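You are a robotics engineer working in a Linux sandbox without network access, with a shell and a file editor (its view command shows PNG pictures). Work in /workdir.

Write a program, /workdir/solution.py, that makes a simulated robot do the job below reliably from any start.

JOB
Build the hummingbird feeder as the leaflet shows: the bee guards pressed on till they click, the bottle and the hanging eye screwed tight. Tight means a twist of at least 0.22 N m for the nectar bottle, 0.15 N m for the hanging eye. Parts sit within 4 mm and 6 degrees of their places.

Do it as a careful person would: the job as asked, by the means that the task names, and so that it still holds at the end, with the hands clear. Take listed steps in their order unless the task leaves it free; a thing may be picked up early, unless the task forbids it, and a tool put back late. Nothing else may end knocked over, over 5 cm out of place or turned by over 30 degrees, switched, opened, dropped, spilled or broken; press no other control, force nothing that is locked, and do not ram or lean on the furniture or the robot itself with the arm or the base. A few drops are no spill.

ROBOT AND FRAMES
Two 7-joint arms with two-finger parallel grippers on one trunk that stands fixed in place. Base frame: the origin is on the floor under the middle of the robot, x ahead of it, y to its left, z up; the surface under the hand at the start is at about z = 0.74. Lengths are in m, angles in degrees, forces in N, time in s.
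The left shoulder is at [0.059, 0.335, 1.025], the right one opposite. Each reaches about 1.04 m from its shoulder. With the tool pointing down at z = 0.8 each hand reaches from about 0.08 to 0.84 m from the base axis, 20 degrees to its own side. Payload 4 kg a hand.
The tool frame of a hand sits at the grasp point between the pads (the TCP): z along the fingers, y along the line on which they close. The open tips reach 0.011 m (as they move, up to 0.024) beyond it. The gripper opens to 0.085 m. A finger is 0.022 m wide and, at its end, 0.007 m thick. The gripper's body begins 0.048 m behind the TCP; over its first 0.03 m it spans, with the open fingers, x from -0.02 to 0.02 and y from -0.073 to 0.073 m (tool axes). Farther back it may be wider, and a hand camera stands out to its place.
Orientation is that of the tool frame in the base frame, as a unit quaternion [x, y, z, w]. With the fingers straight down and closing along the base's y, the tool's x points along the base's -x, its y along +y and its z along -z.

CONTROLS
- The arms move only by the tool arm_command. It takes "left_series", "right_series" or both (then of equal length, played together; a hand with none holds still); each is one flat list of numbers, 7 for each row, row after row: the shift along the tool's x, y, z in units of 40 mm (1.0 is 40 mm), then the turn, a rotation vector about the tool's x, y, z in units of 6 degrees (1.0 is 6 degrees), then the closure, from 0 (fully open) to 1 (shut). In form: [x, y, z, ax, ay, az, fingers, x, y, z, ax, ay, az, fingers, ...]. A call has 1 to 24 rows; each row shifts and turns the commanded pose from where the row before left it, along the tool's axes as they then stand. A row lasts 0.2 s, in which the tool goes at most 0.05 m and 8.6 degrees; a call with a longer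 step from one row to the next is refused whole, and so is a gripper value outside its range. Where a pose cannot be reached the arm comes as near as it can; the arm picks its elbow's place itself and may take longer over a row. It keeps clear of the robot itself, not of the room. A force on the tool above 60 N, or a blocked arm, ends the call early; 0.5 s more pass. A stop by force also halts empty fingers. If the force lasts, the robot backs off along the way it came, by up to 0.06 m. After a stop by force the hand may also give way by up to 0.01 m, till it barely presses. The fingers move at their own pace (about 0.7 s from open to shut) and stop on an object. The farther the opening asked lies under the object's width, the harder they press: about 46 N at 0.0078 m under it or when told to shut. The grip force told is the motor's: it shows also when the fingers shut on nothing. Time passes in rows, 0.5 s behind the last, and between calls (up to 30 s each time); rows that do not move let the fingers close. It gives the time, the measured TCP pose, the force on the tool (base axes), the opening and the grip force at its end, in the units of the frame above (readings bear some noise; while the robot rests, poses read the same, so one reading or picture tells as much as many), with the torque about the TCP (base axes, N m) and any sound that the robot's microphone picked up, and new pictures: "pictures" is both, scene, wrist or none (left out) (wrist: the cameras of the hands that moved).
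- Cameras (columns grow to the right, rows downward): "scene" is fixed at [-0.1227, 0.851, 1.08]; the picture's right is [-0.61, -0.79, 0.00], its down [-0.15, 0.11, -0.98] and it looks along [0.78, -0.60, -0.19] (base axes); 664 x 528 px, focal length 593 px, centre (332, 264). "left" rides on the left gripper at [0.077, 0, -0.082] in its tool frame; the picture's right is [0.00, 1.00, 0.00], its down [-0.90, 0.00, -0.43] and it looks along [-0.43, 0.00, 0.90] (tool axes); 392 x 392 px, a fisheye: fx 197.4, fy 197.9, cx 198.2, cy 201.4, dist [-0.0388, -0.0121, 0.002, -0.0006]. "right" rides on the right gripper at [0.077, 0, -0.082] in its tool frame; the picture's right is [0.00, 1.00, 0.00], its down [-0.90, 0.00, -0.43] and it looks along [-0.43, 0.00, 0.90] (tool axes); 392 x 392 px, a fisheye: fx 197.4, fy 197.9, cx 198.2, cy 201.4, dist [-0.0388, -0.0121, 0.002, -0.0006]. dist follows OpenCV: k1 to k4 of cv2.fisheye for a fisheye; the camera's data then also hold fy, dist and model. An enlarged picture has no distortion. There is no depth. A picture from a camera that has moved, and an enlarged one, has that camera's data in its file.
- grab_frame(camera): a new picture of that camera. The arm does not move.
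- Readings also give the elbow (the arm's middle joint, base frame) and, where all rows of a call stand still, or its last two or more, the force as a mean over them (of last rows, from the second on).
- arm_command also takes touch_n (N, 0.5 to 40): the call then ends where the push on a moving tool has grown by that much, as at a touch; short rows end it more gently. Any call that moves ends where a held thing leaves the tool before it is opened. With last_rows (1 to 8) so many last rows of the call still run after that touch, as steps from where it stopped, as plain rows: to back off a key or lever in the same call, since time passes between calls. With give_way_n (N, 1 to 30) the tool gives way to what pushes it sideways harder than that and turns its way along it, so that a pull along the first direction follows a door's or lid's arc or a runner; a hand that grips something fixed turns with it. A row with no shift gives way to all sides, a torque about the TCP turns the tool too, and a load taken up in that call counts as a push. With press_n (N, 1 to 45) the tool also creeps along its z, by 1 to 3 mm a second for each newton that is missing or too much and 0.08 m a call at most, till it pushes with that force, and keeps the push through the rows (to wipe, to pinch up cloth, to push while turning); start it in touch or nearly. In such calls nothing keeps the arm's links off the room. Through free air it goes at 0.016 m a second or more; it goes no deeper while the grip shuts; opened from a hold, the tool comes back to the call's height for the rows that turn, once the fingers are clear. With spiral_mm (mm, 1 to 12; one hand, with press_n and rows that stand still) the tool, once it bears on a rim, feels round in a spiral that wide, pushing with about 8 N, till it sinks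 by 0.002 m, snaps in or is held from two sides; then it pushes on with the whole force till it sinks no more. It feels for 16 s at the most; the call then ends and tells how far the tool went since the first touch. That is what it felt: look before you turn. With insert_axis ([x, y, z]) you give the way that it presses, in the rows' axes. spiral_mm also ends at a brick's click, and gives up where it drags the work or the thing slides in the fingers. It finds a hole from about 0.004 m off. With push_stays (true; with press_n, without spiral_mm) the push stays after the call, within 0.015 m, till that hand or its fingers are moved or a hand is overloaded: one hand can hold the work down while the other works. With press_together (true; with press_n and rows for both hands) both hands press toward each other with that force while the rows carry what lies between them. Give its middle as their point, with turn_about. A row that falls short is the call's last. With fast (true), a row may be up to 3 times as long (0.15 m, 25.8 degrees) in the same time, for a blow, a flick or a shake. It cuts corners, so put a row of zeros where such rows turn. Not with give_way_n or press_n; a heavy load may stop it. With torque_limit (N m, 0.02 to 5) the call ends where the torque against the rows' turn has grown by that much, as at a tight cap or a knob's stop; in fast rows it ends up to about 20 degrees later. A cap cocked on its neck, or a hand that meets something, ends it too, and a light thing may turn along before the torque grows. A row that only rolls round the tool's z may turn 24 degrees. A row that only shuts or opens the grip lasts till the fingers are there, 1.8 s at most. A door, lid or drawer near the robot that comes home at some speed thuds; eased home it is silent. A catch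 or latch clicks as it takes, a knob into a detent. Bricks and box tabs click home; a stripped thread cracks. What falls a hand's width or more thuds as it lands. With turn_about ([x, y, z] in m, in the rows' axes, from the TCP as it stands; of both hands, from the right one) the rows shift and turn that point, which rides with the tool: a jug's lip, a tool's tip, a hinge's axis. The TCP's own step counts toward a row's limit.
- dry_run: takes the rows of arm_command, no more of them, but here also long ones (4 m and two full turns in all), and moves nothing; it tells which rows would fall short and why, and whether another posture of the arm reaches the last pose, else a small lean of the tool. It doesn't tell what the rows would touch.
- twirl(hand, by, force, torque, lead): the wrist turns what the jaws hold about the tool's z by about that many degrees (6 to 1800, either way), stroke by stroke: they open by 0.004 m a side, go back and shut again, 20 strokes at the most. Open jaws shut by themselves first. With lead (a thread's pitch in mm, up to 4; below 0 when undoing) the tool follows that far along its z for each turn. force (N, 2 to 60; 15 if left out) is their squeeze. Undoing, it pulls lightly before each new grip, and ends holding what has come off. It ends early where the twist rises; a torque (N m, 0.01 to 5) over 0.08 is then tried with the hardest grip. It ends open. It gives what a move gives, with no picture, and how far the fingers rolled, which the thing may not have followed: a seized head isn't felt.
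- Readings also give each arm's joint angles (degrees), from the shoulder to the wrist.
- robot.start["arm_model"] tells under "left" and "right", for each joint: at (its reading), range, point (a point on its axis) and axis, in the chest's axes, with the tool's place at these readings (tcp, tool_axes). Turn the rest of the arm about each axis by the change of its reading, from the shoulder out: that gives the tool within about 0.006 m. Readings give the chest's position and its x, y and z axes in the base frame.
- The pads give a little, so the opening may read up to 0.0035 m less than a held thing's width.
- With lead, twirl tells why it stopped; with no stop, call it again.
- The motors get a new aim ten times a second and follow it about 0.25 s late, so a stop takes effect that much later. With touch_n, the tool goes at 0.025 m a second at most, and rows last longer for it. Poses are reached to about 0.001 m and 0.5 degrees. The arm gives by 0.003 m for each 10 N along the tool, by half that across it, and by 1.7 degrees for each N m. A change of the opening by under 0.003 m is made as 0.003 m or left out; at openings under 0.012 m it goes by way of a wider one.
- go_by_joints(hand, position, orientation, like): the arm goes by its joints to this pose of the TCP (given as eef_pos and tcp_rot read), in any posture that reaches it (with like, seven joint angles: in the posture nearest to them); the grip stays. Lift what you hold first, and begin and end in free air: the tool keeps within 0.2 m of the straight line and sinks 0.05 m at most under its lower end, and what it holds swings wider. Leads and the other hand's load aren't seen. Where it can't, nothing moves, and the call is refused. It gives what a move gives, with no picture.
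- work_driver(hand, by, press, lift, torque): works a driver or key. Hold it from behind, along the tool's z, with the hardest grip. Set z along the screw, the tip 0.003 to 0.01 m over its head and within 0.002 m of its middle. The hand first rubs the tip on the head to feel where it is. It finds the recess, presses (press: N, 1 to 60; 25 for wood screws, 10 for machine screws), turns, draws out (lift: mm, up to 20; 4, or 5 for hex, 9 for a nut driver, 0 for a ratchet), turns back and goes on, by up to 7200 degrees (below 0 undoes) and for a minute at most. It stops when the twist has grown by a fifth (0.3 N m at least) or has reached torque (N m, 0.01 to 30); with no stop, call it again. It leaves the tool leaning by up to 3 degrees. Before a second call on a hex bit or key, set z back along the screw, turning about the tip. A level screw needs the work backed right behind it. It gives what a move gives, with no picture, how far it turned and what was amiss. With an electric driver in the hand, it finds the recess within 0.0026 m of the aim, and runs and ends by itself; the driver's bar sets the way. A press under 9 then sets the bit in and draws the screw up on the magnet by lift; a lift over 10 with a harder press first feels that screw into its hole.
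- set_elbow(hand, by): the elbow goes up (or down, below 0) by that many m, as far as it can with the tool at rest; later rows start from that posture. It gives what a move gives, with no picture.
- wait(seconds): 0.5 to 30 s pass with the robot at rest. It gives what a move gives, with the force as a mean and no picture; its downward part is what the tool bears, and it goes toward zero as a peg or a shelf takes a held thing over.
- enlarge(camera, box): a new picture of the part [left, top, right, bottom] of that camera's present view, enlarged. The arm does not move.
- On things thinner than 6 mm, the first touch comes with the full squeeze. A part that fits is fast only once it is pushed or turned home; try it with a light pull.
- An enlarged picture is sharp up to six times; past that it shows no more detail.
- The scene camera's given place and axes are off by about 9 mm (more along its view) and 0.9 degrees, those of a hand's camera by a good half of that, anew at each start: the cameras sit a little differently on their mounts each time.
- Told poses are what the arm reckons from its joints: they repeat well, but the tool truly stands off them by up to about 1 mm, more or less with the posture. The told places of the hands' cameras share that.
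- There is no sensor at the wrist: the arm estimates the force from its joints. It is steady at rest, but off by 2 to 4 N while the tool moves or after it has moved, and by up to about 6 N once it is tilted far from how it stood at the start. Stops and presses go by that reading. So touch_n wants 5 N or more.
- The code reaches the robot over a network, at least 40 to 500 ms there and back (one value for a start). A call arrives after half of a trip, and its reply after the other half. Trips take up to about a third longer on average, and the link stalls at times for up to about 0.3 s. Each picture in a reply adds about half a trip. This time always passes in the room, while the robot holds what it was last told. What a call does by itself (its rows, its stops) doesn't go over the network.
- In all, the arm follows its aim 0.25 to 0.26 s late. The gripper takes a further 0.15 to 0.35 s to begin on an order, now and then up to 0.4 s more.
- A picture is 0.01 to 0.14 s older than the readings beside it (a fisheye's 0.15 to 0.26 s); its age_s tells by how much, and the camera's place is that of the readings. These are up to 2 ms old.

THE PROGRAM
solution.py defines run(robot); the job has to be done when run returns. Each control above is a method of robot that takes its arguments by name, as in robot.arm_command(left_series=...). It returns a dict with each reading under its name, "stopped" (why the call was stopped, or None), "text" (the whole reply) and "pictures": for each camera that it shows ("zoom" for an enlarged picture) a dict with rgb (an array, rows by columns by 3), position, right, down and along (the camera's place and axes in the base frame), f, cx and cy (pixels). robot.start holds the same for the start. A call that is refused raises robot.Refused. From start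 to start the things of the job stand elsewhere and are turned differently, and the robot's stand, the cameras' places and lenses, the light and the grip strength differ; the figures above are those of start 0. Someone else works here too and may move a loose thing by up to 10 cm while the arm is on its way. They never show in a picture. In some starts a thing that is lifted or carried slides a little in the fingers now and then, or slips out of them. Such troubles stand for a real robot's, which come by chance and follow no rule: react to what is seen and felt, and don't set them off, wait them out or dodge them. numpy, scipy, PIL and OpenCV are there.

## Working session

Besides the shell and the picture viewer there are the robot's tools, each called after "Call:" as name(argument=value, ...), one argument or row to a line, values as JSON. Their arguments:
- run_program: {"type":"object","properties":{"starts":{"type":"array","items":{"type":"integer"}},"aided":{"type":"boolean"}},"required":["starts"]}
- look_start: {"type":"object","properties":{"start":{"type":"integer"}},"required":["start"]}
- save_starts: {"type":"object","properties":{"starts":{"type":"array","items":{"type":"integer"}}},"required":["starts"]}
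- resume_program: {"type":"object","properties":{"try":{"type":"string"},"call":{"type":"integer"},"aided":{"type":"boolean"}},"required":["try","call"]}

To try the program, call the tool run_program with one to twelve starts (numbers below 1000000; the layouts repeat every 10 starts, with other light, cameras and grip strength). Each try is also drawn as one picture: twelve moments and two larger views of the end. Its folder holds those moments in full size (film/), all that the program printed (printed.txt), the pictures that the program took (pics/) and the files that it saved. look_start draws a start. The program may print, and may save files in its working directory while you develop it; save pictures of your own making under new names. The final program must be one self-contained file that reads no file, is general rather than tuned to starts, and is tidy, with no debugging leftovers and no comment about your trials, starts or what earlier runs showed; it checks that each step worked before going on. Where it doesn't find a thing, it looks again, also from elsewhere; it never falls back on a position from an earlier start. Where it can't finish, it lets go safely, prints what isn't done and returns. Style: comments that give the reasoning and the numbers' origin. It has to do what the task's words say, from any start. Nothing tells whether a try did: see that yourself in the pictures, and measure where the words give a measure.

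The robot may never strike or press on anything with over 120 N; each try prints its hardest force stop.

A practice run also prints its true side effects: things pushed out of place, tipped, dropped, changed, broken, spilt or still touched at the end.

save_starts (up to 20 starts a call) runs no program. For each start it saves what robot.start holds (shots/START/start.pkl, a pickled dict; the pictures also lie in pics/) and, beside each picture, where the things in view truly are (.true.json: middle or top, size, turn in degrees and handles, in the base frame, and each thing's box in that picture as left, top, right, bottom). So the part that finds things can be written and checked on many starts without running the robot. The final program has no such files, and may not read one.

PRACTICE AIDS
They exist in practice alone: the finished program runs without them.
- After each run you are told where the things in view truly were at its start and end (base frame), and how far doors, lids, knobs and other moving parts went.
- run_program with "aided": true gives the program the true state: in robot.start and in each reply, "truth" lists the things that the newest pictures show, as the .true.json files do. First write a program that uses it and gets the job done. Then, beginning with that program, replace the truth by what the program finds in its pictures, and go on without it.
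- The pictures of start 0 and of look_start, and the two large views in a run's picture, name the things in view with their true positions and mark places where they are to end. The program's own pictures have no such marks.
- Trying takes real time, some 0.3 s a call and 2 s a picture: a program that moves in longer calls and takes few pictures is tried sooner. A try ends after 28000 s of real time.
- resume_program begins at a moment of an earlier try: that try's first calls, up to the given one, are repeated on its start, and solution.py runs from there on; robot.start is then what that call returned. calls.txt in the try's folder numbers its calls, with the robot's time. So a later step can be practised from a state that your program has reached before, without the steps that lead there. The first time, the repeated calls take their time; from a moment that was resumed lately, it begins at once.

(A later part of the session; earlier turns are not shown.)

```bash
cd /workdir; sed -n 1,380p src/7_job.py
```

```text
# ---------------------------------------------------------------- handling

class Hands:
    """Finding, taking and putting down. The left hand mounts; the right one fetches from afar and holds."""
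    # Four enlargements that together cover the table in front of a hand, in fisheye pixels.
    TILES = [(79, 116, 208, 253), (93, 43, 207, 134), (188, 116, 318, 253), (190, 43, 304, 134)]

    def __init__(self, robot):
        self.link, self.room = Link(robot), Room()
        self.left, self.right = Arm(self.link, 'left'), Arm(self.link, 'right')
        self.plan = Planner(self.room, self.left, self.right)

    @property
    def base(self):
        return self.room.one(BASE_KIND)

    def go(self, arm, end):
        if arm.goal.near(end, 0.015, 12):
            if not arm.goal.near(end, 0.0025, 2):
                arm.glide(end)
            return
        way = self.plan.route(arm, end)
        if arm.reaches(way):
            arm.glide(*way)
            if arm.load or abs(arm.roll_over) < 95:
                return
        self.unwind(arm)
        way = self.plan.route(arm, end)
        if not arm.reaches(way):
            raise Trouble(f'the {arm.name} hand finds no way')
        arm.glide(*way)

    def unwind(self, arm):
        """Stops high over the table and gets the elbow up and the wrist to mid-range, which opens most ways."""
        hub = Pose(np.array([0.58, 0.33 * arm.side, 1.08]), aim(0, 25))
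        ways = [self.plan.route(arm, end) for end in (hub, Pose(hub.p, arm.goal.R))]
        ways += [[arm.goal + UP * rise] for rise in (0.3, 0.2, 0.12)]
        way = next(filter(arm.reaches, ways), None)
        if way is None:
            raise Trouble(f'the {arm.name} arm is stuck')
        arm.glide(*way)
        arm.jump(hub)

    def park(self, arm):
        rest = Pose(np.array([0.4, 0.56 * arm.side, 1.0]), aim(20 * arm.side))
        if not arm.goal.near(rest, 0.03, 12):
            self.go(arm, rest)

    def travel(self, arm, end):
        """Goes there once the other hand, unless it holds something, is out of the way."""
        other = self.right if arm is self.left else self.left
        if other.grasp is None:
            self.park(other)
        self.go(arm, end)

    def scan(self, arm):
        return [arm.picture(box) for box in self.TILES] + [arm.picture()]

    def take_in(self, views):
        for view in views:
            self.room.chart(view)
        for view in sorted(views, key=lambda view: view.lens is not None):   # the sharp ones first
            self.room.notice(view)

    def survey(self):
        """Maps the table and corrects the places of both hand cameras."""
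        self.room.forget()
        self.left.jump(lookout(0.5, 0.42))
        self.right.jump(lookout(0.5, -0.2))
        views = {}
        for arm in (self.left, self.right):
            arm.gains = arm.gains * arm.picture().balance()
            views[arm] = self.scan(arm)
        self.take_in(views[self.left] + views[self.right])
        self.calibrate(self.right)
        self.travel(self.left, lookout(0.5, 0.14))
        views[self.left] += self.scan(self.left)
        self.take_in(views[self.left][-5:])
        self.calibrate(self.left)
        self.room.forget()
        for arm, seen in views.items():
            for view in seen:
                view.mount(arm.mount)
        self.take_in(views[self.left] + views[self.right])
        self.find(BASE_KIND)
        self.base.seat = Pose(np.zeros(3))

    def calibrate(self, arm):
        """Sees one flat part from near and far and from opposite sides; only the true mount makes them agree."""
        marks = [part for part in self.room.loose(FLOWER_KIND) + self.room.loose(GASKET_KIND) if part.pose.lean < 20]
        marks.sort(key=lambda part: abs(apart(part.middle, arm.shoulder) - 0.5) + 0.08 * (part.kind is GASKET_KIND))
        for mark in marks:
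            shape, heading = mark.kind.shape, arm.heading(mark.middle)
            poses = [self.plan.raised(arm, arm.viewpoint(mark.middle + aside * level(heading), heading + side, 0, far))
                     for side, far, aside in ((-90, 0.27, 0.05), (-90, 0.15, 0), (90, 0.15, 0), (90, 0.27, -0.07))]
            if arm.strain(*poses) == np.inf:
                continue
            views = [arm.look(mark.middle, 0.06)]
            for pose in poses:
                self.go(arm, pose)
                views.append(arm.look(mark.middle, 0.04))
            # An error along the camera's axis makes the mark look higher or lower than it is.
            turns, spread = range(0, 72, 12) if shape.period else (0,), [0.02, 0.02, 0.015, 0, 0, 15]
            fits = [fit(view, shape, mark.pose, 0.022, turns, spread) for view in views]
            fits, mount = [found for found in fits if found.support > 0.45], arm.mount
            if len(fits) < 4:
                self.room.notice(arm.picture())
                continue
            # The views have to agree on which petal is which, so all take their turn from the clearest one.
            clearest = max(fits, key=lambda found: found.support).pose
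            fits = [fit(found.edges.view, shape, Pose(found.pose.p, clearest.R), 0.003, spread=spread) for found in fits]
            fits = [found for found in fits if found.edges]
            pose = Pose(clearest.p * FLAT + UP * mark.floor, clearest.R)
            for _ in range(3):
                mount, pose, miss = calibrate([found.edges for found in fits], pose, mount)
                fits = [fit(found.edges.view, shape, pose, 0.003) for found in fits]
                fits = [found for found in fits if found.support > 0.4]
                if len(fits) < 4:
                    break
            if len(fits) >= 4 and miss < 1.5:
                arm.mount = mount
                return
        raise Trouble(f'the {arm.name} camera could not be checked')

    def find(self, kind):
        """The loose parts of that kind. If none is known, both hands look over the table from ever new places."""
        for x, y in product((0.52, 0.63), (0.14, 0.45, -0.15, -0.4)):
            if self.room.loose(kind):
                break
            arm = self.left if y > 0 else self.right
            self.travel(arm, lookout(x, y + 0.08 * self.plan.whim()))
            self.take_in(self.scan(arm))
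        parts = self.room.loose(kind)
        if not parts:
            raise Trouble(f'no {kind.name} is to be seen')
        return [part for part in parts if part.floor > TABLE + 0.005] or parts   # first what lies on the feeder

    def overlook(self, point):
        """Looks at that place and round it from higher up, and gives the arm that did."""
        arm = self.left if apart(point, self.left.shoulder) < apart(point, self.right.shoulder) + 0.2 else self.right
        self.travel(arm, self.plan.vantage(arm, point, 0.3))
        arm.grip(arm.FULL_OPENING)   # they hide the least so
        if apart(point, self.base.pose.p) < 0.2:
            self.track(arm)
        self.room.notice(arm.look(point, 0.14))
        self.room.notice(arm.picture())
        return arm

    def stray(self, kind):
        """Where a part of that kind lies on or against the feeder, if one does. Two views tell how high."""
        arm = self.overlook(self.base.middle)
        far = arm.look(self.base.middle, 0.14)
        first = self.room.stray(far, kind)
        if first is None or not self.room.misses(kind):
            return None
        point = far.meet(first, TABLE + 0.025)
        self.go(arm, self.plan.vantage(arm, point, 0.18))
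        near = arm.look(point, kind.shape.radius + 0.025)
        second = self.room.stray(near, kind)
        if second is None:
            return None
        floor = TABLE + DECK * (apart(point, self.base.pose.p) < DECK_RADIUS - 0.005)
        height = min(floor + np.arange(4, 40) * MM,
                     key=lambda z: np.hypot(apart(far.meet(first, z), near.meet(second, z)), 0.1 * (z - floor - 0.012)))
        return near.meet(second, height)

    def locate(self, arm, reach=0.012):
        """Finds the feeder in a new picture, by its ring once that is on, and tells whether it did."""
        guide = (self.room.mounted(RING_KIND) or [self.base])[0]
        view = arm.look(guide.middle, guide.kind.shape.radius + reach)
        if arm.load:
            view.hide(arm.load.kind.shape, arm.pose @ arm.hold)
        for part in self.room.mounted(BOTTLE_KIND, MOAT_KIND):
            view.hidden |= view.paint(part.kind.shape.pieces, part.pose, 2)
        found = fit(view, guide.kind.shape, guide.pose, reach, range(-36, 36, 6))
        if found.support < 0.45 or found.seen < 40:
            return False
        self.room.move_base(found.pose @ guide.seat.inverse())
        return True

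    def track(self, arm):
        """Finds the feeder from where the hand is, or else from higher up and as far off as it may have been moved."""
        if not self.locate(arm):
            self.go(arm, self.plan.vantage(arm, self.base.middle, 0.3))
            self.locate(arm, 0.11)
            if not self.locate(arm, 0.02):
                raise Trouble('the feeder is not where it was')

    def confirm(self, arm, part):
        """Measures the part from close by, and notes whatever else has changed round it."""
        kind = part.kind
        if part.floor > TABLE + 0.005:
            self.track(arm)
        self.room.notice(arm.picture())
        if part in self.room.parts:
            view = arm.look(part.middle, kind.shape.radius + 0.015)
            if part.seat is not None:
                found = fit(view, kind.face(part.pose), part.pose, 0.004, range(-90, 90, 15))
            else:
                # A long part that lies half under the hand could be taken the wrong way round afresh.
                known = fit(view, kind.shape, part.pose, 0.01) if kind.leans[0] and part.pose.lean > 20 else Fit(None)
                found = identify(view, kind, view.project(part.middle), part.floor, 0.012, known)
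            if found.support > 0.3:
                part.pose, part.sharpness = found.pose, view.scale(part.middle)
                return
            if part.seat is None:
                self.room.parts.remove(part)
        raise Trouble(f'the {kind.name} is not where it was seen')

    def take(self, parts, decide):
        """Takes one of the parts as decide() plans it, before and after a close look. Gives the grasp, or None."""
        grasp = decide(parts)
        for look in range(4):
            if grasp is None:
                return None
            self.plan.detour = 0.4 * 3 ** look   # so that it does not waver between two grasps that are about as good
            arm, part, planned = grasp.arm, grasp.part, grasp.tool
            arm.asked = grasp.grip.wide * MM
            self.travel(arm, planned + UP * HOVER)
            self.confirm(arm, part)
            grasp = decide([part])
            if grasp and grasp.arm is arm and grasp.tool.near(planned, 0.012, 12):
                self.pick_up(grasp)
                return grasp
        raise Trouble(f'the {part.kind.name} looks different each time')

    def pick_up(self, grasp):
        arm = grasp.arm
        self.close(grasp, grasp.tool + UP * HOVER)
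        arm.load, arm.hold = grasp.part, arm.pose.inverse() @ grasp.part.pose
        arm.hold.p[1] = grasp.hold.p[1]   # the fingers centre it

    def close(self, grasp, start):
        """Feels its way from the start to the grasp and shuts the fingers."""
        arm, name = grasp.arm, grasp.part.kind.name
        arm.asked = grasp.grip.wide * MM
        self.travel(arm, start)
        if abs(arm.opening - arm.asked) > 0.004:
            arm.grip(arm.asked)
        arm.grasp = grasp
        if not arm.feel(grasp.tool, 0.003):
            raise Trouble(f'the fingers met something on their way to the {name}')
        if grasp.grip.tight is None:
            arm.pinch()
        else:
            arm.grip(grasp.grip.tight * MM)
        if not arm.holds(grasp.grip):
            raise Trouble(f'the fingers missed the {name}')

    def let_go(self, arm):
        """Opens the fingers and draws them back."""
        grip, part = arm.grasp.grip, arm.grasp.part
        on_feeder = part.seat is not None and grip is part.kind.upright
        arm.relax()
        arm.load = None
        arm.grip((part.kind.fitting.release if on_feeder else grip.wide) * MM)
        arm.grasp = None
        arm.glide(withdrawn(arm.goal, part.kind))

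    def set_down(self, grasp):
        arm, part = grasp.arm, grasp.part
        tool = grasp.goal @ arm.hold.inverse()
        self.travel(arm, tool + UP * (0.03 if grasp.grip.tight is None else 0.015))   # it may hang any way down
        arm.feel(tool + -UP * 0.004, 0.007, 0.004)
        lean = min(part.kind.leans, key=lambda lean: abs(lean - grasp.goal.lean))
        yaw = azimuth(grasp.goal.axis) if lean else grasp.goal.yaw
        part.pose, part.sharpness = part.kind.shape.resting(grasp.goal(part.kind.shape.middle), TABLE, lean, yaw), 0
        self.let_go(arm)

    def free(self, arm, here):
        """Gets the hand empty and clear. A loose part goes to a free place on the table, or else down right here."""
        part = arm.load
        if part and part.seat is None:
            if not arm.holds(arm.grasp.grip):
                self.room.parts = self.room.others(part)   # it fell, and has to be found anew
                arm.load = None
            else:
                part.pose = arm.pose @ arm.hold
                grasp = Grasp(arm, part, arm.grasp.grip, arm.pose, 0)
                if not here and self.plan.onto_table(grasp, self.plan.crowding(part)) < np.inf:
                    return self.set_down(grasp)
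                arm.feel(arm.goal + -UP * (part.floor - TABLE + 0.005), np.inf)
                part.pose = arm.pose @ arm.hold
        if arm.grasp:
            self.let_go(arm)

    def recover(self):
        """Frees both hands and looks at the place where the step went wrong."""
        busy = min((self.left, self.right), key=lambda arm: (arm.grasp is None, arm.pose.p[2]))
        place = busy.pose.p * FLAT + UP * TABLE
        for arm in (self.right, self.left):
            for attempt in range(6):
                with suppress(Trouble):
                    self.free(arm, attempt > 2)
                    break
        if self.left.grasp is None and self.right.grasp is None and self.room.mounted(BASE_KIND):
            with suppress(Trouble):
                self.overlook(place)


def lookout(x, y):
    return Pose(np.array([x, y, 1.04]), aim(0, 25))


# --------------------------------------------------------------------- job

@dataclass(frozen=True)
class Thread:
    pitch: float
    angle: float     # from the first touch to the seat
    steps: tuple     # degrees between two torque readings, while it is far from tight and when it is nearly so
    anchor: Kind     # the part by which the other hand holds the feeder


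# Held by a guard the feeder gives some 70 degrees for each N m; held by the bottle it is far stiffer.
THREADS = {BOTTLE_KIND: Thread(0.003, 720, (5, 2), GUARD_KIND), EYE_KIND: Thread(0.001, 1440, (1.5, 0.5), BOTTLE_KIND)}
# 0.22 and 0.15 N m are asked. Friction in the joints puts an arm's reading off by up to 0.2 N m.
TWIST = 0.42


class Job(Hands):
    PATIENCE = 12   # failures in a row before it gives up
    # For a part that stands on the rim, in mm; the narrowest holes take their post from 0.7 mm off.
    NUDGES = [(0, 0), (-1, 0), (1, 0), (0, 1), (0, -1), (0, 0)]

    def build(self):
        """Works through the leaflet, and gives the kinds of part that are not done."""
        steps = {BASE_KIND: self.begin, RING_KIND: self.fit_ring, GASKET_KIND: self.fit_gasket,
                 FLOWER_KIND: self.fit_flower, GUARD_KIND: self.fit_guard, BOTTLE_KIND: self.fit_bottle,
                 MOAT_KIND: self.fit_moat, EYE_KIND: self.fit_eye}
        most = 0
        while True:
            undone = [kind for kind in steps if self.room.wants(kind)]
            if not undone or self.plan.doubt >= self.PATIENCE or self.left.grasp or self.right.grasp:
                return undone
            try:
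                if self.plan.doubt and self.room.mounted(BASE_KIND):
                    self.rescue()
                steps[undone[0]]()
            except Trouble as trouble:
                print(f'{undone[0].name}: {trouble}')
                self.plan.doubt += 1
                self.recover()
            # Once all parts of a kind are on, any other of that kind was a mistaken sighting.
            self.room.parts = [part for part in self.room.parts if part.seat is not None or self.room.wants(part.kind)]
            done = sum(part.done for part in self.room.parts)
            if done > most:
                most, self.plan.doubt = done, 0

    def begin(self):
        self.survey()
        self.base.done = True

    def relocate(self, parts, decide):
        """Moves one of these parts to a free place on the table."""
        grasp = self.take(parts, decide)
        if grasp is None:
            raise Trouble('a part that is in the way cannot be moved')
        self.set_down(grasp)

    def fetch(self, kind):
        """Gets a part of that kind into the left hand, upright and fit for a seat, and gives the grasp."""
        checked = False
        for _ in range(8):
            parts = self.find(kind)
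            grasp = self.take(parts, self.plan.next_move)
            if grasp is None and not checked:   # they may lie otherwise than it seemed from afar
                checked = True
                for part in parts:
                    self.confirm(self.overlook(part.middle), part)
            elif grasp is None:
                self.dislodge(parts)
            elif grasp.seat is None:
                self.set_down(grasp)
            else:
                return grasp
        raise Trouble('it cannot be brought to the feeder')

    def dislodge(self, parts):
        """Gets one of the parts, none of which can be taken the proper way, to lie differently or more freely."""
```

```bash
cd /workdir; sed -n 381,750p src/7_job.py
```

```text
        if any(self.pluck(part) for part in parts):
            return
        for part in parts:
            if self.room.off_feeder(part.points) < 0.03:
                self.set_aside(part.middle)
                raise Trouble('the feeder was in the way')
        self.relocate(self.plan.blockers(parts), self.plan.clearance)

    def pluck(self, part):
        """Moves the part to a free place without regard to how it lies, and tells whether there was a way to."""
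        grasp = self.plan.pluck(part)
        if grasp:
            self.pick_up(grasp)
            self.set_down(grasp)
            self.room.parts = self.room.others(part)
            self.overlook(grasp.goal.p)
        return grasp is not None

    def rescue(self):
        """Gets missing parts that have fallen on the feeder or into its ring back on the bare table."""
        for kind in KINDS:
            while kind is not RING_KIND and self.room.misses(kind):
                point = self.stray(kind)
                if point is None:
                    break
                # Every third time, what the fingers keep missing is treated as out of their reach.
                if self.plan.doubt % 3 == 0 or not self.pluck(Part(kind, Pose(point - kind.shape.middle))):
                    self.set_aside(point)
                if self.room.misses(kind):
                    raise Trouble(f'the {kind.name} that fell is still missing')

    def set_aside(self, point):
        """Lifts the feeder off what lies at that point, in its ring or against it."""
        arm = self.left
        self.hold_feeder(arm, BOTTLE_KIND if self.room.mounted(BOTTLE_KIND) else BASE_KIND)
        shift = self.plan.refuge(arm.goal, point)
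        if self.plan.home is None:
            self.plan.home = self.base.pose.p
        arm.glide(arm.goal + UP * LIFT, arm.goal + UP * LIFT + shift, step=0.008)
        self.room.move_base(self.base.pose + shift)
        arm.feel(arm.goal + -UP * (LIFT + 0.004), 0.007, 0.003)
        self.let_go(arm)
        self.overlook(point)

    def make_room(self):
        """Clears the table where the feeder stands and where it is to stand, as far out as its ring."""
        for _ in range(8):
            parts = [part for part in self.room.loose() if part.kind is not RING_KIND and self.plan.in_berth(part)]
            if not parts:
                return
            self.relocate(parts, self.plan.relocation)

    def draw_near(self, limit):
        """Slides the feeder to within that distance of the left shoulder, where the upright hand reaches over it."""
        arm = self.left
        if apart(self.base.pose.p, arm.shoulder) < limit and self.plan.home is None:
            return
        self.make_room()
        self.travel(arm, self.plan.vantage(arm, self.base.middle, 0.22))
        self.track(arm)
        self.hold_feeder(arm, BOTTLE_KIND if self.room.mounted(BOTTLE_KIND) else BASE_KIND)
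        shift = self.plan.berth(limit - 0.008) - self.base.pose.p
        arm.glide(arm.goal + shift, step=0.008)
        self.room.move_base(self.base.pose + shift)
        self.plan.home = None
        self.let_go(arm)
        self.track(arm)

    def hold_feeder(self, arm, kind):
        grasp = self.plan.anchor(arm, kind)
        if grasp is None:
            raise Trouble(f'the {arm.name} hand cannot get hold of the feeder')
        self.close(grasp, withdrawn(grasp.tool, kind))

    def line_up(self, grasp):
        """Holds the part just short of its seat, measures both from that one place and gives the seat's pose."""
        arm, kind = grasp.arm, grasp.part.kind
        fitting = kind.fitting
        for _ in range(3):
            goal = self.base.pose @ grasp.seat
            tool = goal @ arm.hold.inverse() + UP * (fitting.clear - fitting.seat) * MM
            start = tool + -level(tool.yaw) * fitting.short * MM
            self.travel(arm, start)
            self.track(arm)
            if (self.base.pose @ grasp.seat).near(goal, 0.008, 8):
                break
            self.plan.onto_feeder(grasp, self.plan.crowding(grasp.part))
        else:
            raise Trouble('the feeder does not stay in its place')
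        if not arm.goal.near(start, 0.01, 10):
            self.go(arm, start)
        held, guess = arm.pose @ arm.hold, Pose(self.base.pose(grasp.seat.p * FLAT), self.base.pose.R)
        shape = kind.face(held)
        view = arm.look(held(shape.middle), shape.radius + 0.008)
        # The wide ring may droop in the fingers; the other parts keep the height and lean at which they were taken.
        spread = [0.005, 0.005, 0.003, 3, 3, 3] if kind is RING_KIND else None
        found = fit(view, shape, held, 0.003 if kind is EYE_KIND else 0.006, spread=spread)
        if found.support < 0.35 or not arm.holds(grasp.grip):
            raise Trouble('it has slid in the fingers')
        arm.hold = arm.pose.inverse() @ found.pose
        view = arm.look(guess(fitting.spigot.middle), 0.06 if kind is RING_KIND else 0.025)
        view.hide(kind.shape, found.pose)
        spigot = fit(view, fitting.spigot, guess, 0.005 if fitting.spigot in (NECK, STUD) else 0.0035)
        pose = spigot.pose if spigot.support > 0.35 else guess
        return pose @ Pose(grasp.seat.p * UP, grasp.seat.R)

    def insert(self, arm, goal, fitting):
        """Lowers the part onto that seat, and tells whether it went on."""
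        def at(height):
            return goal.p * FLAT + UP * (TABLE + height * MM)

        arm.glide(*(Pose(at(height), goal.R) @ arm.hold.inverse() for height in (fitting.clear, fitting.top + 5)),
                  step=0.02)
        # A joint that reverses sticks for a moment and throws the hand off by up to 1 mm, so it is set right on the way.
        for height in (fitting.top + 3, fitting.top + 1.5):
            arm.glide(arm.goal + (at(height) - arm.pose(arm.hold.p)))
        end = arm.goal + -UP * (arm.pose(arm.hold.p) - at(fitting.entered - 10))[2]
        return arm.feel(end, 0.01, fitting.pace * MM)

    def put_on(self, kind):
        """Fetches a part and sets it on its seat. The left hand still holds it."""
        grasp = self.fetch(kind)
        arm, part = grasp.arm, grasp.part
        for nudge in self.NUDGES:
            goal = self.line_up(grasp) + aim(arm.goal.yaw) @ [*nudge, 0] * MM
            self.link.sounds = ''
            if self.insert(arm, goal, kind.fitting):
                part.seat, part.pose = grasp.seat, self.base.pose @ grasp.seat
                return part
            arm.glide(arm.goal + UP * 0.01)
        raise Trouble('it does not go on')

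    def check(self, part):
        """Looks whether the part sits in its place. If not, it counts as loose again, unless it is screwed on."""
        arm, shape = self.left, part.kind.face(part.pose)
        self.track(arm)
        view = arm.look(part.pose(shape.middle), shape.radius + 0.012)
        found = fit(view, shape, part.pose, 0.005, shape.turns)
        seen = found.support > 0.3
        part.done = seen and found.pose.near(part.pose, 0.004, 180 if part.wound else 4)
        if not part.done:
            if not part.wound:
                part.pose, part.seat, part.sharpness = found.pose if seen else part.pose, None, 0
            raise Trouble('it does not sit right')

    def press(self, arm, limit):
        """Pushes down, giving way sideways, until something clicks or the push reaches the limit in N."""
        for depth in [0.01] + [0.004] * 12:
            force = arm.read('wrist_force')
            if 'snap' in self.link.sounds or force[2] > limit:
                break
            arm.push(force * FLAT * 0.3 * MM * (force[2] > 10) - UP * depth)
        arm.relax()
        return 'snap' in self.link.sounds

    def touch_down(self, point, opening):
        """Brings the left fingertips, that far apart, down on what lies at the point; tells the height they stop at."""
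        arm = self.left
        tools = [pads_at(point + UP * 0.003, arm.heading(point), tilt, 0.003, opening) for tilt in (0, 10, 20, 30)]
        tool = next((tool for tool in tools if arm.strain(tool, tool + UP * 0.04) < 0.8), tools[-1])
        arm.asked = opening
        self.travel(arm, tool + UP * 0.025)
        arm.grip(opening)
        arm.feel(tool + -UP * 0.004, 0.007)
        return arm.pose.p[2] - tool.p[2]

    def fit_ring(self):
        ring = self.room.one(RING_KIND)
        if ring is None or ring.seat is None:
            self.make_room()
            ring = self.put_on(RING_KIND)
            self.let_go(self.left)
        # From now on the ring shows where the feeder is, so its place on the base is measured with care.
        self.travel(self.left, self.plan.vantage(self.left, self.base.middle, 0.22))
        self.track(self.left)
        view = self.left.look(self.base.middle, RING_RADIUS + 0.005)
        rim, posts = fit(view, RING, ring.pose, 0.004), fit(view, POSTS, self.base.pose, 0.004, range(-36, 36, 3))
        if min(rim.support, posts.support) < 0.35:
            raise Trouble('the ring and the posts are not seen clearly')
        self.base.pose, ring.pose, ring.seat = posts.pose, rim.pose, posts.pose.inverse() @ rim.pose
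        if abs(nearest(ring.seat.yaw, 0, 72)) > 3.5:
            ring.seat = None
            raise Trouble('its spokes are not in line with the posts')
        ring.done = True

    def fit_gasket(self):
        if not self.room.mounted(GASKET_KIND):
            self.draw_near(0.65)
            self.put_on(GASKET_KIND)
            self.let_go(self.left)
        # It was let go at the top of the neck and may have caught on the thread; fingers astride the neck push it home.
        gasket = self.room.one(GASKET_KIND)
        self.track(self.left)
        if self.touch_down(gasket.pose(UP * 0.006), 0.033) > 0.003:
            self.press(self.left, 15)
        self.left.glide(self.left.goal + UP * 0.05)
        self.check(gasket)

    def fit_flower(self):
        flower = next((part for part in self.room.mounted(FLOWER_KIND) if not part.done), None)
        if flower is None:
            flower = self.put_on(FLOWER_KIND)
            self.let_go(self.left)
        self.check(flower)

    def fit_guard(self):
        arm = self.left
        guard = next((part for part in self.room.mounted(GUARD_KIND) if not part.done), None)
        if guard is None:
            guard = self.put_on(GUARD_KIND)
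            guard.done = self.press(arm, 44)   # more would slide it through the fingers
            self.let_go(arm)
        if not guard.done:
            self.travel(arm, self.plan.vantage(arm, guard.middle, 0.18))
            self.check(guard)
            guard.done, self.link.sounds = False, ''
            self.touch_down(guard.pose(UP * 0.016), 0)
            guard.done = self.press(arm, 50)   # the arm stops itself at 60 N
            arm.glide(arm.goal + UP * 0.03)
        if not guard.done:
            raise Trouble('it does not click')

    def fit_bottle(self):
        self.screw_on(BOTTLE_KIND)

    def fit_moat(self):
        if self.room.mounted(EYE_KIND):
            return self.centre_moat()
        if not self.room.mounted(MOAT_KIND):
            self.put_on(MOAT_KIND)
            self.let_go(self.left)
        self.check(self.room.one(MOAT_KIND))

    def fit_eye(self):
        eye = self.screw_on(EYE_KIND)
        # 4 mm are allowed, and the measure is good to about 1 mm.
        if apart(*self.axes()) > min(3 + 0.3 * self.plan.doubt, 4) * MM:
            self.room.one(MOAT_KIND).done = eye.done = False
            self.retake(eye)
            self.hold_feeder(self.right, BOTTLE_KIND)
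            self.wind(eye, -min(120, self.left.wrist + 160), 6)
            raise Trouble('the moat has wandered off its axis')

    def axes(self):
        """Where the axes of the eye and of the moat under it are, measured in one picture."""
        arm, eye, moat = self.left, self.room.one(EYE_KIND), self.room.one(MOAT_KIND)
        view = arm.look(moat.pose(UP * 0.02), 0.045)
        pose = fit(view, CROWN, eye.pose, 0.005, CROWN.turns).pose
        view.hide(EYE, pose)
        found = fit(view, MOAT, Pose(pose.p * FLAT + moat.pose.p * UP), 0.007)
        if found.support < 0.3:
            raise Trouble('the moat is not seen clearly')
        return pose.p, found.pose.p

    def centre_moat(self):
        """Pushes the moat back under the slackened eye, by shutting the fingers round it on the eye's axis."""
        arm, moat, grip = self.left, self.room.one(MOAT_KIND), MOAT_KIND.upright
        self.travel(arm, self.plan.vantage(arm, moat.middle, 0.16))
        self.track(arm)
        axis, middle = self.axes()
        side = nearest(azimuth(middle - axis) + 90, arm.heading(axis), 180)
        tool = pads_at(axis * FLAT + moat.pose(UP * grip.at * MM) * UP, side, 0, grip.depth * MM, grip.width * MM)
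        self.close(Grasp(arm, moat, grip, tool, 0), tool + UP * HOVER)
        self.let_go(arm)
        arm.glide(tool + UP * HOVER)   # past the top of the eye
        moat.done = True   # it is measured again once the eye is tight

    def screw_on(self, kind):
        """Screws a part on and makes it tight."""
        if self.room.mounted(kind):
            self.retake(self.room.one(kind))
        else:
            self.draw_near(0.666)
            self.reckon(self.put_on(kind), 0)
        part = self.left.load
        self.run_down(part)
        self.hold_feeder(self.right, THREADS[kind].anchor)
        self.tighten(part)
        self.let_go(self.left)
        self.let_go(self.right)
        self.check(part)
        return part

    def retake(self, part):
        self.draw_near(0.645)   # the hand has to get higher over it than when it brought it
        if not self.take([part], self.plan.in_place):
            raise Trouble('it cannot be taken hold of again')

    def reckon(self, part, by):
        """Notes that the part has been turned on by that angle, and how high it now stands."""
        thread = THREADS[part.kind]
        part.wound += by
        part.seat = Pose(UP * (part.kind.fitting.seat * MM + thread.pitch * max(0, thread.angle - part.wound) / 360),
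                         part.seat.R)

    def wind(self, part, by, rate=23):
        """Turns the part on by that angle, following its thread."""
        self.left.roll(by, THREADS[part.kind].pitch * by / 360, rate)
        self.reckon(part, by)

    def regrip(self, part):
        """Takes a new hold half a turn back, as high as the part now stands, and bears on it with a few N."""
        arm, foot = self.left, TABLE + part.seat.p[2]
        held = arm.pose @ arm.hold
        arm.grip(part.kind.fitting.release * MM)
        arm.roll(-180, arm.goal(arm.grasp.hold.p)[2] - foot)
        arm.grip(0)
        if not arm.holds(arm.grasp.grip):
            raise Trouble('the fingers missed it')
        arm.hold = arm.pose.inverse() @ Pose(held.p * FLAT + UP * foot, held.R)
        arm.push(-UP * 0.003)

    def run_down(self, part):
        """Screws the part on with one hand until it seats, which shows by the light feeder turning along."""
        arm, thread = self.left, THREADS[part.kind]
        arm.push(-UP * 0.003)
        while part.wound < thread.angle - 61:
            if arm.wrist > 70:
                self.regrip(part)
            self.wind(part, min(thread.angle - 60 - part.wound, 100 - arm.wrist))
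        # The rest goes slowly: a jerk would turn the loose ring and flowers on the base.
        self.locate(arm)
        for _ in range(18):
            if arm.wrist > 80:
                self.regrip(part)
            before = self.base.pose.yaw
            self.wind(part, 30, 6)
            if self.locate(arm) and nearest(self.base.pose.yaw - before, 0, 72) < -8:
                if arm.wrist > 50:
                    self.regrip(part)
                    self.locate(arm)
                return
        raise Trouble('its thread does not take')

    def tighten(self, part):
        """Turns on in small steps, against the right hand, until both arms feel the twist."""
        arm, holder, (coarse, fine) = self.left, self.right, THREADS[part.kind].steps
        lever = apart(holder.grasp.part.pose.p, self.base.pose.p)

        def borne():
            return -holder.read('torque')[2] - np.cross(holder.pose.p - arm.pose.p, holder.read('wrist_force'))[2]

        zero, rest, limit = borne(), arm.read('wrist_force'), part.wound + 150
        turning, holding = [0] * 4, [0] * 4   # single readings scatter by 0.1 N m, so four are averaged
        while np.mean(turning[-4:]) < TWIST * (1 if np.mean(holding[-4:]) > 0.7 * TWIST else 1.5):
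            if part.wound > limit:
                raise Trouble('it does not get tight')
            if arm.wrist > 140:
                self.regrip(part)
            self.wind(part, fine if np.mean(turning[-2:]) > 0.6 * TWIST else coarse)
            turning.append(arm.read('torque')[2])
            # Held by one guard, the feeder also pushes the turning hand aside, with the twist over that lever.
            holding.append(max(borne() - zero, lever * apart(arm.read('wrist_force'), rest)))
        # The arms are wound up like springs, and would throw the feeder about if they let go now.
        for _ in range(4):
            self.wind(part, -coarse)
            if arm.read('torque')[2] < 0.15:
                break


def run(robot):
    job = Job(robot)
    undone = job.build()
    for arm in (job.right, job.left):
        with suppress(Trouble):
            job.park(arm)
    print('Not done: ' + ', '.join(kind.name for kind in undone) if undone else 'The feeder is built.')
```

```bash
cd /workdir; sed -n 66,96p src/6_plan.py; cat dev/suffix.py dev/chaos.py dev/mkres.py dev/b_gas.py dev/mk.sh dev/build.sh dev/lg.sh
```

```text
        def cost(opening, *tools):
            points = np.vstack([tool(hand_points(opening)) for tool in tools])
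            return next((cost for cost, relief in tiers if self.room.headroom(relief, points) > 0), np.inf)
        return cost

    def route(self, arm, end):
        """Poses that lead straight up, in an arch over everything on the way, and straight down to the end."""
        poses, cloud = arm.between(arm.goal, end), arm.cloud()
        # The margin exceeds half the step between the poses. The floor clears a lying bottle that was not seen.
        relief = np.maximum(self.room.relief(0.028, self.room.others(arm.load)), TABLE + 0.046)
        heights = np.array([pose.p[2] + max(0, 0.014 - self.room.headroom(relief, pose(cloud))) for pose in poses])
        for _ in range(len(poses) ** 2):
            heights[1:-1] = np.maximum(heights[1:-1], (heights[:-2] + heights[2:]) / 2)
        poses = [Pose(pose.p * FLAT + UP * height, pose.R) for pose, height in zip(poses, heights)]
        return poses + [end] * int(heights[-1] > end.p[2] + MM)

    def raised(self, arm, pose):
        """The pose, raised as far as needed to keep the hand well clear."""
        relief = self.room.relief(0.03, self.room.others(arm.load))
        return pose + UP * max(0, 0.02 - self.room.headroom(relief, pose(arm.cloud())))

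    def vantage(self, arm, point, distance):
        """An easy pose from which to look down on the point."""
        poses = [self.raised(arm, arm.viewpoint(point, arm.heading(point) + side, tilt, distance))
                 for side in (0, -40, 40) for tilt in (25, 5, 45)]
        return min(poses, key=lambda pose: arm.strain(pose) + self.whim())

    def grasps(self, arm, part, more_tilts):
        pose, floor = part.pose, part.floor
        if pose.lean < 20:
            grip = part.kind.carry if more_tilts and part.kind.carry else part.kind.upright


# ======================= development logging (not part of the final program)
import sys as _sys, pickle as _pickle, traceback as _tb, time as _time
_LOG = open('log.txt', 'w')
_REC = open('fits.pkl', 'wb')
_S = dict(n=0, truth=[], clock=0, cpu=_time.process_time())
def _say(*a): print(*a, file=_LOG, flush=True)
def _chain(skip=2):
    names = [f.name for f in _tb.extract_stack()[:-skip]]
    names = names[names.index('build') + 1:] if 'build' in names else names[-3:]
    return '>'.join(n for n in names if n not in ('play', 'call', '_call', '<listcomp>', '_fit', 'picture', '_wrapped'))
def _f(x, k=1, d=1): return ','.join(f'{v * k:.{d}f}' for v in np.ravel(x))
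_ocall = Link.call
def _call(self, control, **a):
    cpu = _time.process_time() - _S['cpu']
    try:
        r = _ocall(self, control, **a)
    except Trouble as e:
        _say('REFUSED', _chain(), e); raise
    _S['n'] += 1
    if r.get('truth'): _S['truth'] = r['truth']
    slow = f' cpu={cpu:.1f}' if cpu > 1 else ''
    if 'clock' in r:
        h = a.get('hand') or ('left' if 'left_series' in a else 'right'); o = 'left' if h == 'right' else 'right'
        _S['clock'] = r['clock']
        extra = [l[:110] for l in r['text'].split('\n') if not l.startswith(('clock', 'left_', 'right_', 'chest')) and 'joints allow' not in l and 'stops so far' not in l and 'as much as was asked' not in l]
        R = Rotation.from_quat(r[h + '_tcp_rot']).as_matrix()
        other = f" | oF={_f(r[o + '_wrist_force'])} oT={_f(r[o + '_torque'], 1, 2)} ow={r[o + '_opening'] * 1e3:.1f}" if r[o + '_finger_force'] > 4 else ''
        _say(f"#{_S['n']} [{r['clock']:.0f}] {_chain()} {h[0]} n={len(a.get(h + '_series', [])) // 7} p={_f(r[h + '_eef_pos'], 1e3)} yaw={azimuth(R[:, 0]):.0f} tilt={np.degrees(np.arctan2(R[2, 0], -R[2, 2])):.1f} F={_f(r[h + '_wrist_force'])} T={_f(r[h + '_torque'], 1, 2)} w={r[h + '_opening'] * 1e3:.1f} gf={r[h + '_finger_force']:.0f} q={_f(r[h + '_joint angles'], 1, 0)}{other}{slow}",
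             'TOUCH' if r['stopped'] and 'as much as' in r['stopped'] else '', extra or '')
    elif control == 'dry_run':
        if 'fall short' in r['text']: _say(f"#{_S['n']} {_chain()} DRY {r['text'][:260]!r}")
    elif slow: _say(f"#{_S['n']} {_chain()} {control}{slow}")
    for p in r.get('pictures', {}).values():
        p['n'] = _S['n']; p['truth'] = r.get('truth')
    _S['cpu'] = _time.process_time()
    return r
Link.call = _call
_NAMES = {id(v): k for k, v in list(globals().items()) if isinstance(v, Shape)}
_TRUE = {'BASE': 'feeder base', 'POSTS': 'feeder base', 'NECK': 'feeder base', 'STUD': 'nectar bottle', 'RING': 'perch ring', 'GASKET': 'gasket', 'FLOWER': 'feeder flower', 'GUARD': 'bee guard', 'CAP': 'nectar bottle', 'BOTTLE': 'nectar bottle', 'MOAT': 'ant moat', 'EYE': 'hanging eye', 'CROWN': 'hanging eye'}
def _near(name, point, truth):
    T = [t for t in truth or [] if t['name'] == name]
    return min(T, key=lambda t: apart(t['centre'], point)) if T else None
_oview = View.__init__
def _vinit(self, picture, tool, opening, mount, gains=1):
    _oview(self, picture, tool, opening, mount, gains); self.gains_ = gains
View.__init__ = _vinit
_ofit = fit
def _fit(view, shape, guess, reach, *a, **k):
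    f = _ofit(view, shape, guess, reach, *a, **k)
    ch = _chain()
    name = _NAMES[id(shape)]
    _pickle.dump(dict(n=view.picture.get('n'), chain=ch, shape=name, guess=(guess.p, guess.R), pose=(f.pose.p, f.pose.R), reach=reach, args=a, kw=k, support=f.support, seen=f.seen,
                      tool=(view.tool.p, view.tool.R), opening=view.opening, eye=view.eye, axes=view.axes, gains=view.gains_, hidden=np.packbits(view.hidden > 0) if 'recognise' not in ch else None, truth=view.picture.get('truth') if 'recognise' not in ch else None), _REC)
    if 'recognise' not in ch:
        _REC.flush()
        c = f.pose(shape.middle); t = _near(_TRUE.get(name), c, view.picture.get('truth'))
        tr = f" TRUE d={_f(c - t['centre'], 1e3)} z={t['centre'][2]} tilt={t['tilt']} dyaw={nearest(f.pose.yaw - t['yaw'] + 18, 0, 72):.0f}" if t else ''
        _say(f"   fit@{view.picture.get('n')} {ch.split('>')[-1]} {name} s={f.support:.2f} n={f.seen} c={_f(c, 1e3)} lean={f.pose.lean:.0f} yaw={f.pose.yaw:.1f} moved={_f(f.pose.p - guess.p, 1e3)}{' fish' if view.lens is not None else ''}{tr}")
    return f
fit = _fit
def _wrap(cls, name, after):
    old = getattr(cls, name)
    def _wrapped(self, *a, **k):
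        r = old(self, *a, **k); after(self, r, *a); return r
    setattr(cls, name, _wrapped)
def _parts(room): return ' '.join(f"{p.kind.name.split()[-1][:3]}({_f(p.middle[:2], 1e3, 0)}{'' if p.pose.lean < 20 else '/%.0f' % p.pose.lean}{'' if p.floor < TABLE + 0.005 else '^'})" for p in room.loose())
_wrap(Hands, 'calibrate', lambda s, r, arm: _say('   MOUNT', arm.name, _f(arm.mount * [1e3, 1e3, 1e3, 1, 1, 1], 1, 2), 'gains', _f(arm.gains, 1, 2)))
_wrap(Hands, 'survey', lambda s, r: _say('   PARTS', len(s.room.parts), _parts(s.room)))
_wrap(Hands, 'recover', lambda s, r: _say('   PARTS', len(s.room.parts), _parts(s.room)))
_wrap(Planner, 'choose', lambda s, g, *a: g and _say(f"   plan {g.arm.name[0]} {g.part.kind.name} at {_f(g.part.middle, 1e3, 0)} style={g.style[:3]} side={g.tool.yaw:.0f} cost={g.cost:.2f} -> {'seat' if g.seat else 'table'} {_f(g.goal.p, 1e3, 0) if g.goal else ''}"))
_oprint = print
def print(*a, **k):
    _oprint(*a, **k)
    if 'file' not in k: _oprint(f"!!! [{_S['clock']:.0f}]", *a, file=_LOG, flush=True)
def _state(job):
    P = lambda x: None if x is None else (x.p, x.R)
    return dict(parts=[(p.kind.name, P(p.pose), p.sharpness, P(p.seat), p.wound, p.done) for p in job.room.parts], wood=np.packbits(job.room.wood), paper=np.packbits(job.room.paper),
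                arms={a.name: (a.mount, a.asked, P(a.goal), a.gains) for a in (job.left, job.right)})
def _step(name):
    old = getattr(Job, name)
    def step(self):
        _say(f"=== {name} after call {_S['n']} at {_S['clock']:.0f} s")
        _pickle.dump(_state(self), open(f"state_{_S['n']:04d}_{name}.pkl", 'wb'))
        return old(self)
    step.__name__ = name
    setattr(Job, name, step)
for _n in ('fit_ring', 'fit_gasket', 'fit_flower', 'fit_guard', 'fit_bottle', 'fit_moat', 'fit_eye'): _step(_n)
_orun = run
def run(robot):
    try:
        _orun(robot)
    except Exception:
        _say(_tb.format_exc()); raise
    finally:
        _REC.flush()

# ---- dev only: lets go of a carried part on the way, to exercise the recovery
import zlib as _z
_CH = dict(rng=None, count={})
_PDROP = {'perch ring': 0.3, 'gasket': 0.3, 'flower': 0.2, 'bee guard': 0.2, 'nectar bottle': 0.25, 'ant moat': 0.35, 'hanging eye': 0.25}
_ogo = Hands.go
def _go(self, arm, end):
    if _CH['rng'] is None:
        _CH['rng'] = np.random.default_rng(_z.crc32(self.link.robot.start['pictures']['left']['rgb'].tobytes()))
    rng, part = _CH['rng'], arm.load
    if part and part.seat is None and apart(arm.goal.p, end.p) > 0.06 and 'recover' not in _chain():
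        name = part.kind.name
        if _CH['count'].get(name, 0) < (2 if part.kind.count > 1 else 1) and rng.random() < _PDROP[name]:
            way = self.plan.route(arm, end)
            if arm.reaches(way):
                _CH['count'][name] = _CH['count'].get(name, 0) + 1
                rows = arm.rows(way); k = int(rng.integers(1, len(rows)))
                units = [0.04] * 3 + [6] * 3
                shut, wide = 1 - arm.asked / arm.FULL_OPENING, max(0, 1 - (arm.opening + 0.008) / arm.FULL_OPENING)
                rows = rows[:k + 3] + [np.zeros(6)] * 2
                flat = [[round(float(x), 6) for x in (*(row / units), shut if i < k else wide)] for i, row in enumerate(rows)]
                cut = max(0, len(flat) - 24)
                for some in filter(None, (flat[:cut], flat[cut:])):
                    self.link.call('arm_command', **{f'{arm.name}_series': sum(some, [])})
                arm.goal = arm.pose; arm.asked = arm.opening
                self.link.call('wait', seconds=1.5)
                before = [t['centre'] for t in _S['truth']]
                self.link.call('grab_frame', camera='scene')
                T = [t for t in _S['truth'] if t['name'].endswith(name)]
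                T = sorted(T, key=lambda t: apart(t['centre'], arm.pose.p))[:2]
                raise Trouble(f"CHAOS {k}/{len(arm.rows(way))} hand {apart(arm.pose.p, self.base.pose.p):.3f} from base; " + '; '.join(f"{t['centre']} tilt {t['tilt']} r={apart(t['centre'], self.base.pose.p):.3f}" for t in T))
    return _ogo(self, arm, end)
_go.__name__ = 'go'
Hands.go = _go
Job.PATIENCE = 7
"""mkres.py run start n body.py : solution.py that restores the saved state and runs body(job)."""
import sys,glob,base64,zlib,subprocess
run,start,n,body=sys.argv[1:5]
f=glob.glob(f'/workdir/runs/{run}_start{start}/state_{int(n):04d}_*.pkl')[0]
import pickle,numpy as np
AM={h:{k:np.array(v).tolist() for k,v in m.items()} for h,m in pickle.load(open(sorted(glob.glob('/workdir/shots/*/start.pkl'))[0],'rb'))['arm_model'].items() if h in ('left','right')}
blob=base64.b64encode(zlib.compress(open(f,'rb').read())).decode()
open('/tmp/extra.py','w').write(f'''
import base64 as _b64, zlib as _zl
def _resume(robot):
    S = _pickle.loads(_zl.decompress(_b64.b64decode({blob!r})))
    class Proxy:
        def __getattr__(s, k): return getattr(robot, k)
    px = Proxy(); px.start = dict(robot.wait(seconds=0.5)); px.start['arm_model'] = {AM!r}
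    px.start['pictures'] = {{n: robot.grab_frame(camera=n)['pictures'][n] for n in ('left', 'right')}}
    j = Job(px); R = j.room; K = {{k.name: k for k in KINDS}}; P = lambda x: None if x is None else Pose(*x)
    R.parts = [Part(K[n], P(p), sh, P(se), w, d) for n, p, sh, se, w, d in S['parts']]
    sh = R.wood.shape
    R.wood, R.paper = (np.unpackbits(S[k])[:sh[0] * sh[1]].reshape(sh) > 0 for k in ('wood', 'paper'))
    class V:
        smooth = np.zeros((4, 4, 3))
        def project(s, p): return np.zeros(p.shape[:-1] + (2,))
        def sees(s, p): return np.zeros(p.shape[:-1], bool)
        def tint(s, c): return np.zeros((4, 4))
    R.chart(V())
    for a in (j.left, j.right): a.mount, a.asked, a.goal = S['arms'][a.name][0], S['arms'][a.name][1], P(S['arms'][a.name][2])
    for a in (j.left, j.right): a.gains = (list(S['arms'][a.name]) + [np.ones(3)])[3]
    _S['n'] = 3
    return j
{open(body).read()}
def run(robot):
    try:
        body(_resume(robot))
    except Exception:
        _say(_tb.format_exc()); raise
    finally:
        _REC.flush()
''')
subprocess.run(['/workdir/dev/build.sh','x','/tmp/extra.py'])
def body(job):
    from dataclasses import replace
    K=GASKET_KIND; arm=job.left
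    def tru(): 
        t=[t for t in _S['truth'] if t['name']=='gasket']; b=[t for t in _S['truth'] if t['name']=='feeder base']
        return (np.round((np.array(t[0]['centre'])-np.array(b[0]['centre'])*FLAT)*1e3).tolist(), t[0]['tilt']) if t and b else None
    K.fitting=Fitting(NECK, 50, 54, 30, 64, 30, 48)
    for k,(tight,tilt,off) in enumerate([(36,0,0),(34,0,0),(36,28,0),(34,28,0),(36,0,1.5),(34,28,1.5),(32,0,0),(36,28,1.5)]):
        K.upright=Grip(6,4.8,39.8,50,tight,tilts=(tilt,),give=10)
        Arm.holds=lambda s,g: True
        job.NUDGES=[(off*0.7,off*0.7)]
        try:
            g=job.put_on(K)
        except Trouble as e:
            print('trial',k,'trouble',e); job.recover(); continue
        w,gf=arm.opening,float(arm.read('finger_force'))
        job.let_go(arm); job.track(arm); a=tru()
        if job.touch_down(g.pose(UP*0.006),0.033)>0.003: job.press(arm,15)
        arm.glide(arm.goal+UP*0.05); job.track(arm)
        print('trial',k,tight,tilt,off,'w',w,'gf',gf,'released',a,'pushed',tru())
        # lift it off again
        tool=pads_at(job.base.pose(UP*0.036),arm.heading(g.middle),0,0.0048,0.04)
        arm.asked=0.05; job.go(arm,tool+UP*0.03); arm.grip(0.05); arm.feel(tool,0.003); arm.grip(0.0375)
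        arm.glide(arm.goal+UP*0.03,step=0.006)
        spot=np.array([0.56,0.36,0]); g.seat=None
        end=Pose(spot+UP*(tool.p[2]-0.029),tool.R)
        arm.glide(end+UP*0.06,end); arm.grip(0.05); arm.glide(arm.goal+UP*0.06)
        g.pose=Pose(spot+UP*TABLE); arm.picture(); print('   off',tru())
#!/bin/bash
# mk.sh trouble starts...
cd /workdir; export OMP_NUM_THREADS=1 OPENBLAS_NUM_THREADS=1; t=$1; shift
printf '%s\n' "$@" | xargs -P 2 -I{} sh -c "timeout 280 python3 dev/mock.py $t {} > /tmp/mock_{}.txt 2>&1"
for n in "$@"; do cat /tmp/mock_$n.txt | grep -v -E "mounted (flower|perch|gasket|ant)|engaged|left takes (flower|bee|gasket|perch|ant|feeder)|right takes bee guard.*0.792|hand in (gasket|feeder base)$|takes (nectar|hanging).*tilt 0 " | uniq | cut -c1-200; done
#!/bin/bash
cd /workdir; cat src/[1-7]_*.py > solution.py; [ "$1" != final ] && cat dev/suffix.py $2 >> solution.py; python3 -m py_compile solution.py && wc -l solution.py
#!/bin/bash
# lg.sh run start from to : log lines between call numbers
awk -v a=$3 -v b=$4 '{ if (match($0,/^#[0-9]+/)) n=substr($0,2,RLENGTH-1)+0; else if (match($0,/fit@[0-9]+/)) n=substr($0,RSTART+4,RLENGTH-4)+0; if (n>=a && n<=b) print }' /workdir/runs/$1_start$2/log.txt | sed -E 's/ q=[-0-9,]+//; s/fit_[a-z]+>//; s/step>//; s/put_on>//; s/screw_on>//; s/fetch>//; s/>travel>go>glide/>GO/; s/ T=[-0-9.]+,[-0-9.]+,/ Tz=/; s/ oT=[-0-9.]+,[-0-9.]+,/ oTz=/' | cut -c1-${5:-200}
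```

```bash
cd /workdir; export OMP_NUM_THREADS=1 OPENBLAS_NUM_THREADS=1; dev/build.sh final; time dev/mk.sh 1 3 5 2>&1 | tail -20 | cut -c1-200
```

```text
2179 solution.py
   [427] MOCK left takes nectar bottle w=57.6 shift=0.1 [0.693 0.093 0.769] tilt 45 j7 -18
   [436] MOCK left puts nectar bottle [0.655 0.545 0.813] fall 0.0 lean 0
   [590] MOCK right takes hanging eye w=21.3 shift=0.0 [ 0.831 -0.112  0.747] tilt 29 j7 110
   [600] MOCK right puts hanging eye [ 0.595 -0.025  0.749] fall -0.3 lean 104
   [617] MOCK left takes hanging eye w=29.4 shift=0.0 [ 0.595 -0.025  0.747] tilt 57 j7 1
   [629] MOCK left puts hanging eye [0.625 0.095 0.761] fall -0.0 lean 0
   [636] MOCK MOVED hanging eye [-0.036 -0.079  0.   ]
hanging eye: the hanging eye is not where it was seen
   [655] MOCK SLIDE
   [662] MOCK touch rim 1.5
   [663] MOCK touch rim 1.5
   [671] MOCK touch rim 2.6
   [672] MOCK touch rim 2.6
   [682] MOCK DRIFT
   [706] MOCK MOVED feeder base [0.035 0.079 0.   ]
hanging eye: the fingers missed it
   [751] MOCK MOVED feeder base [-0.048 -0.021  0.   ]
hanging eye: the moat has wandered off its axis
The feeder is built.
=== 5: clock 1013 cpu 29 calls 738 pics 195 real 51; mounted 16 clicks 5 tight [np.float64(0.48), np.float64(0.57)]
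real	1m2.047s
user	1m51.529s
sys	0m0.996s
```

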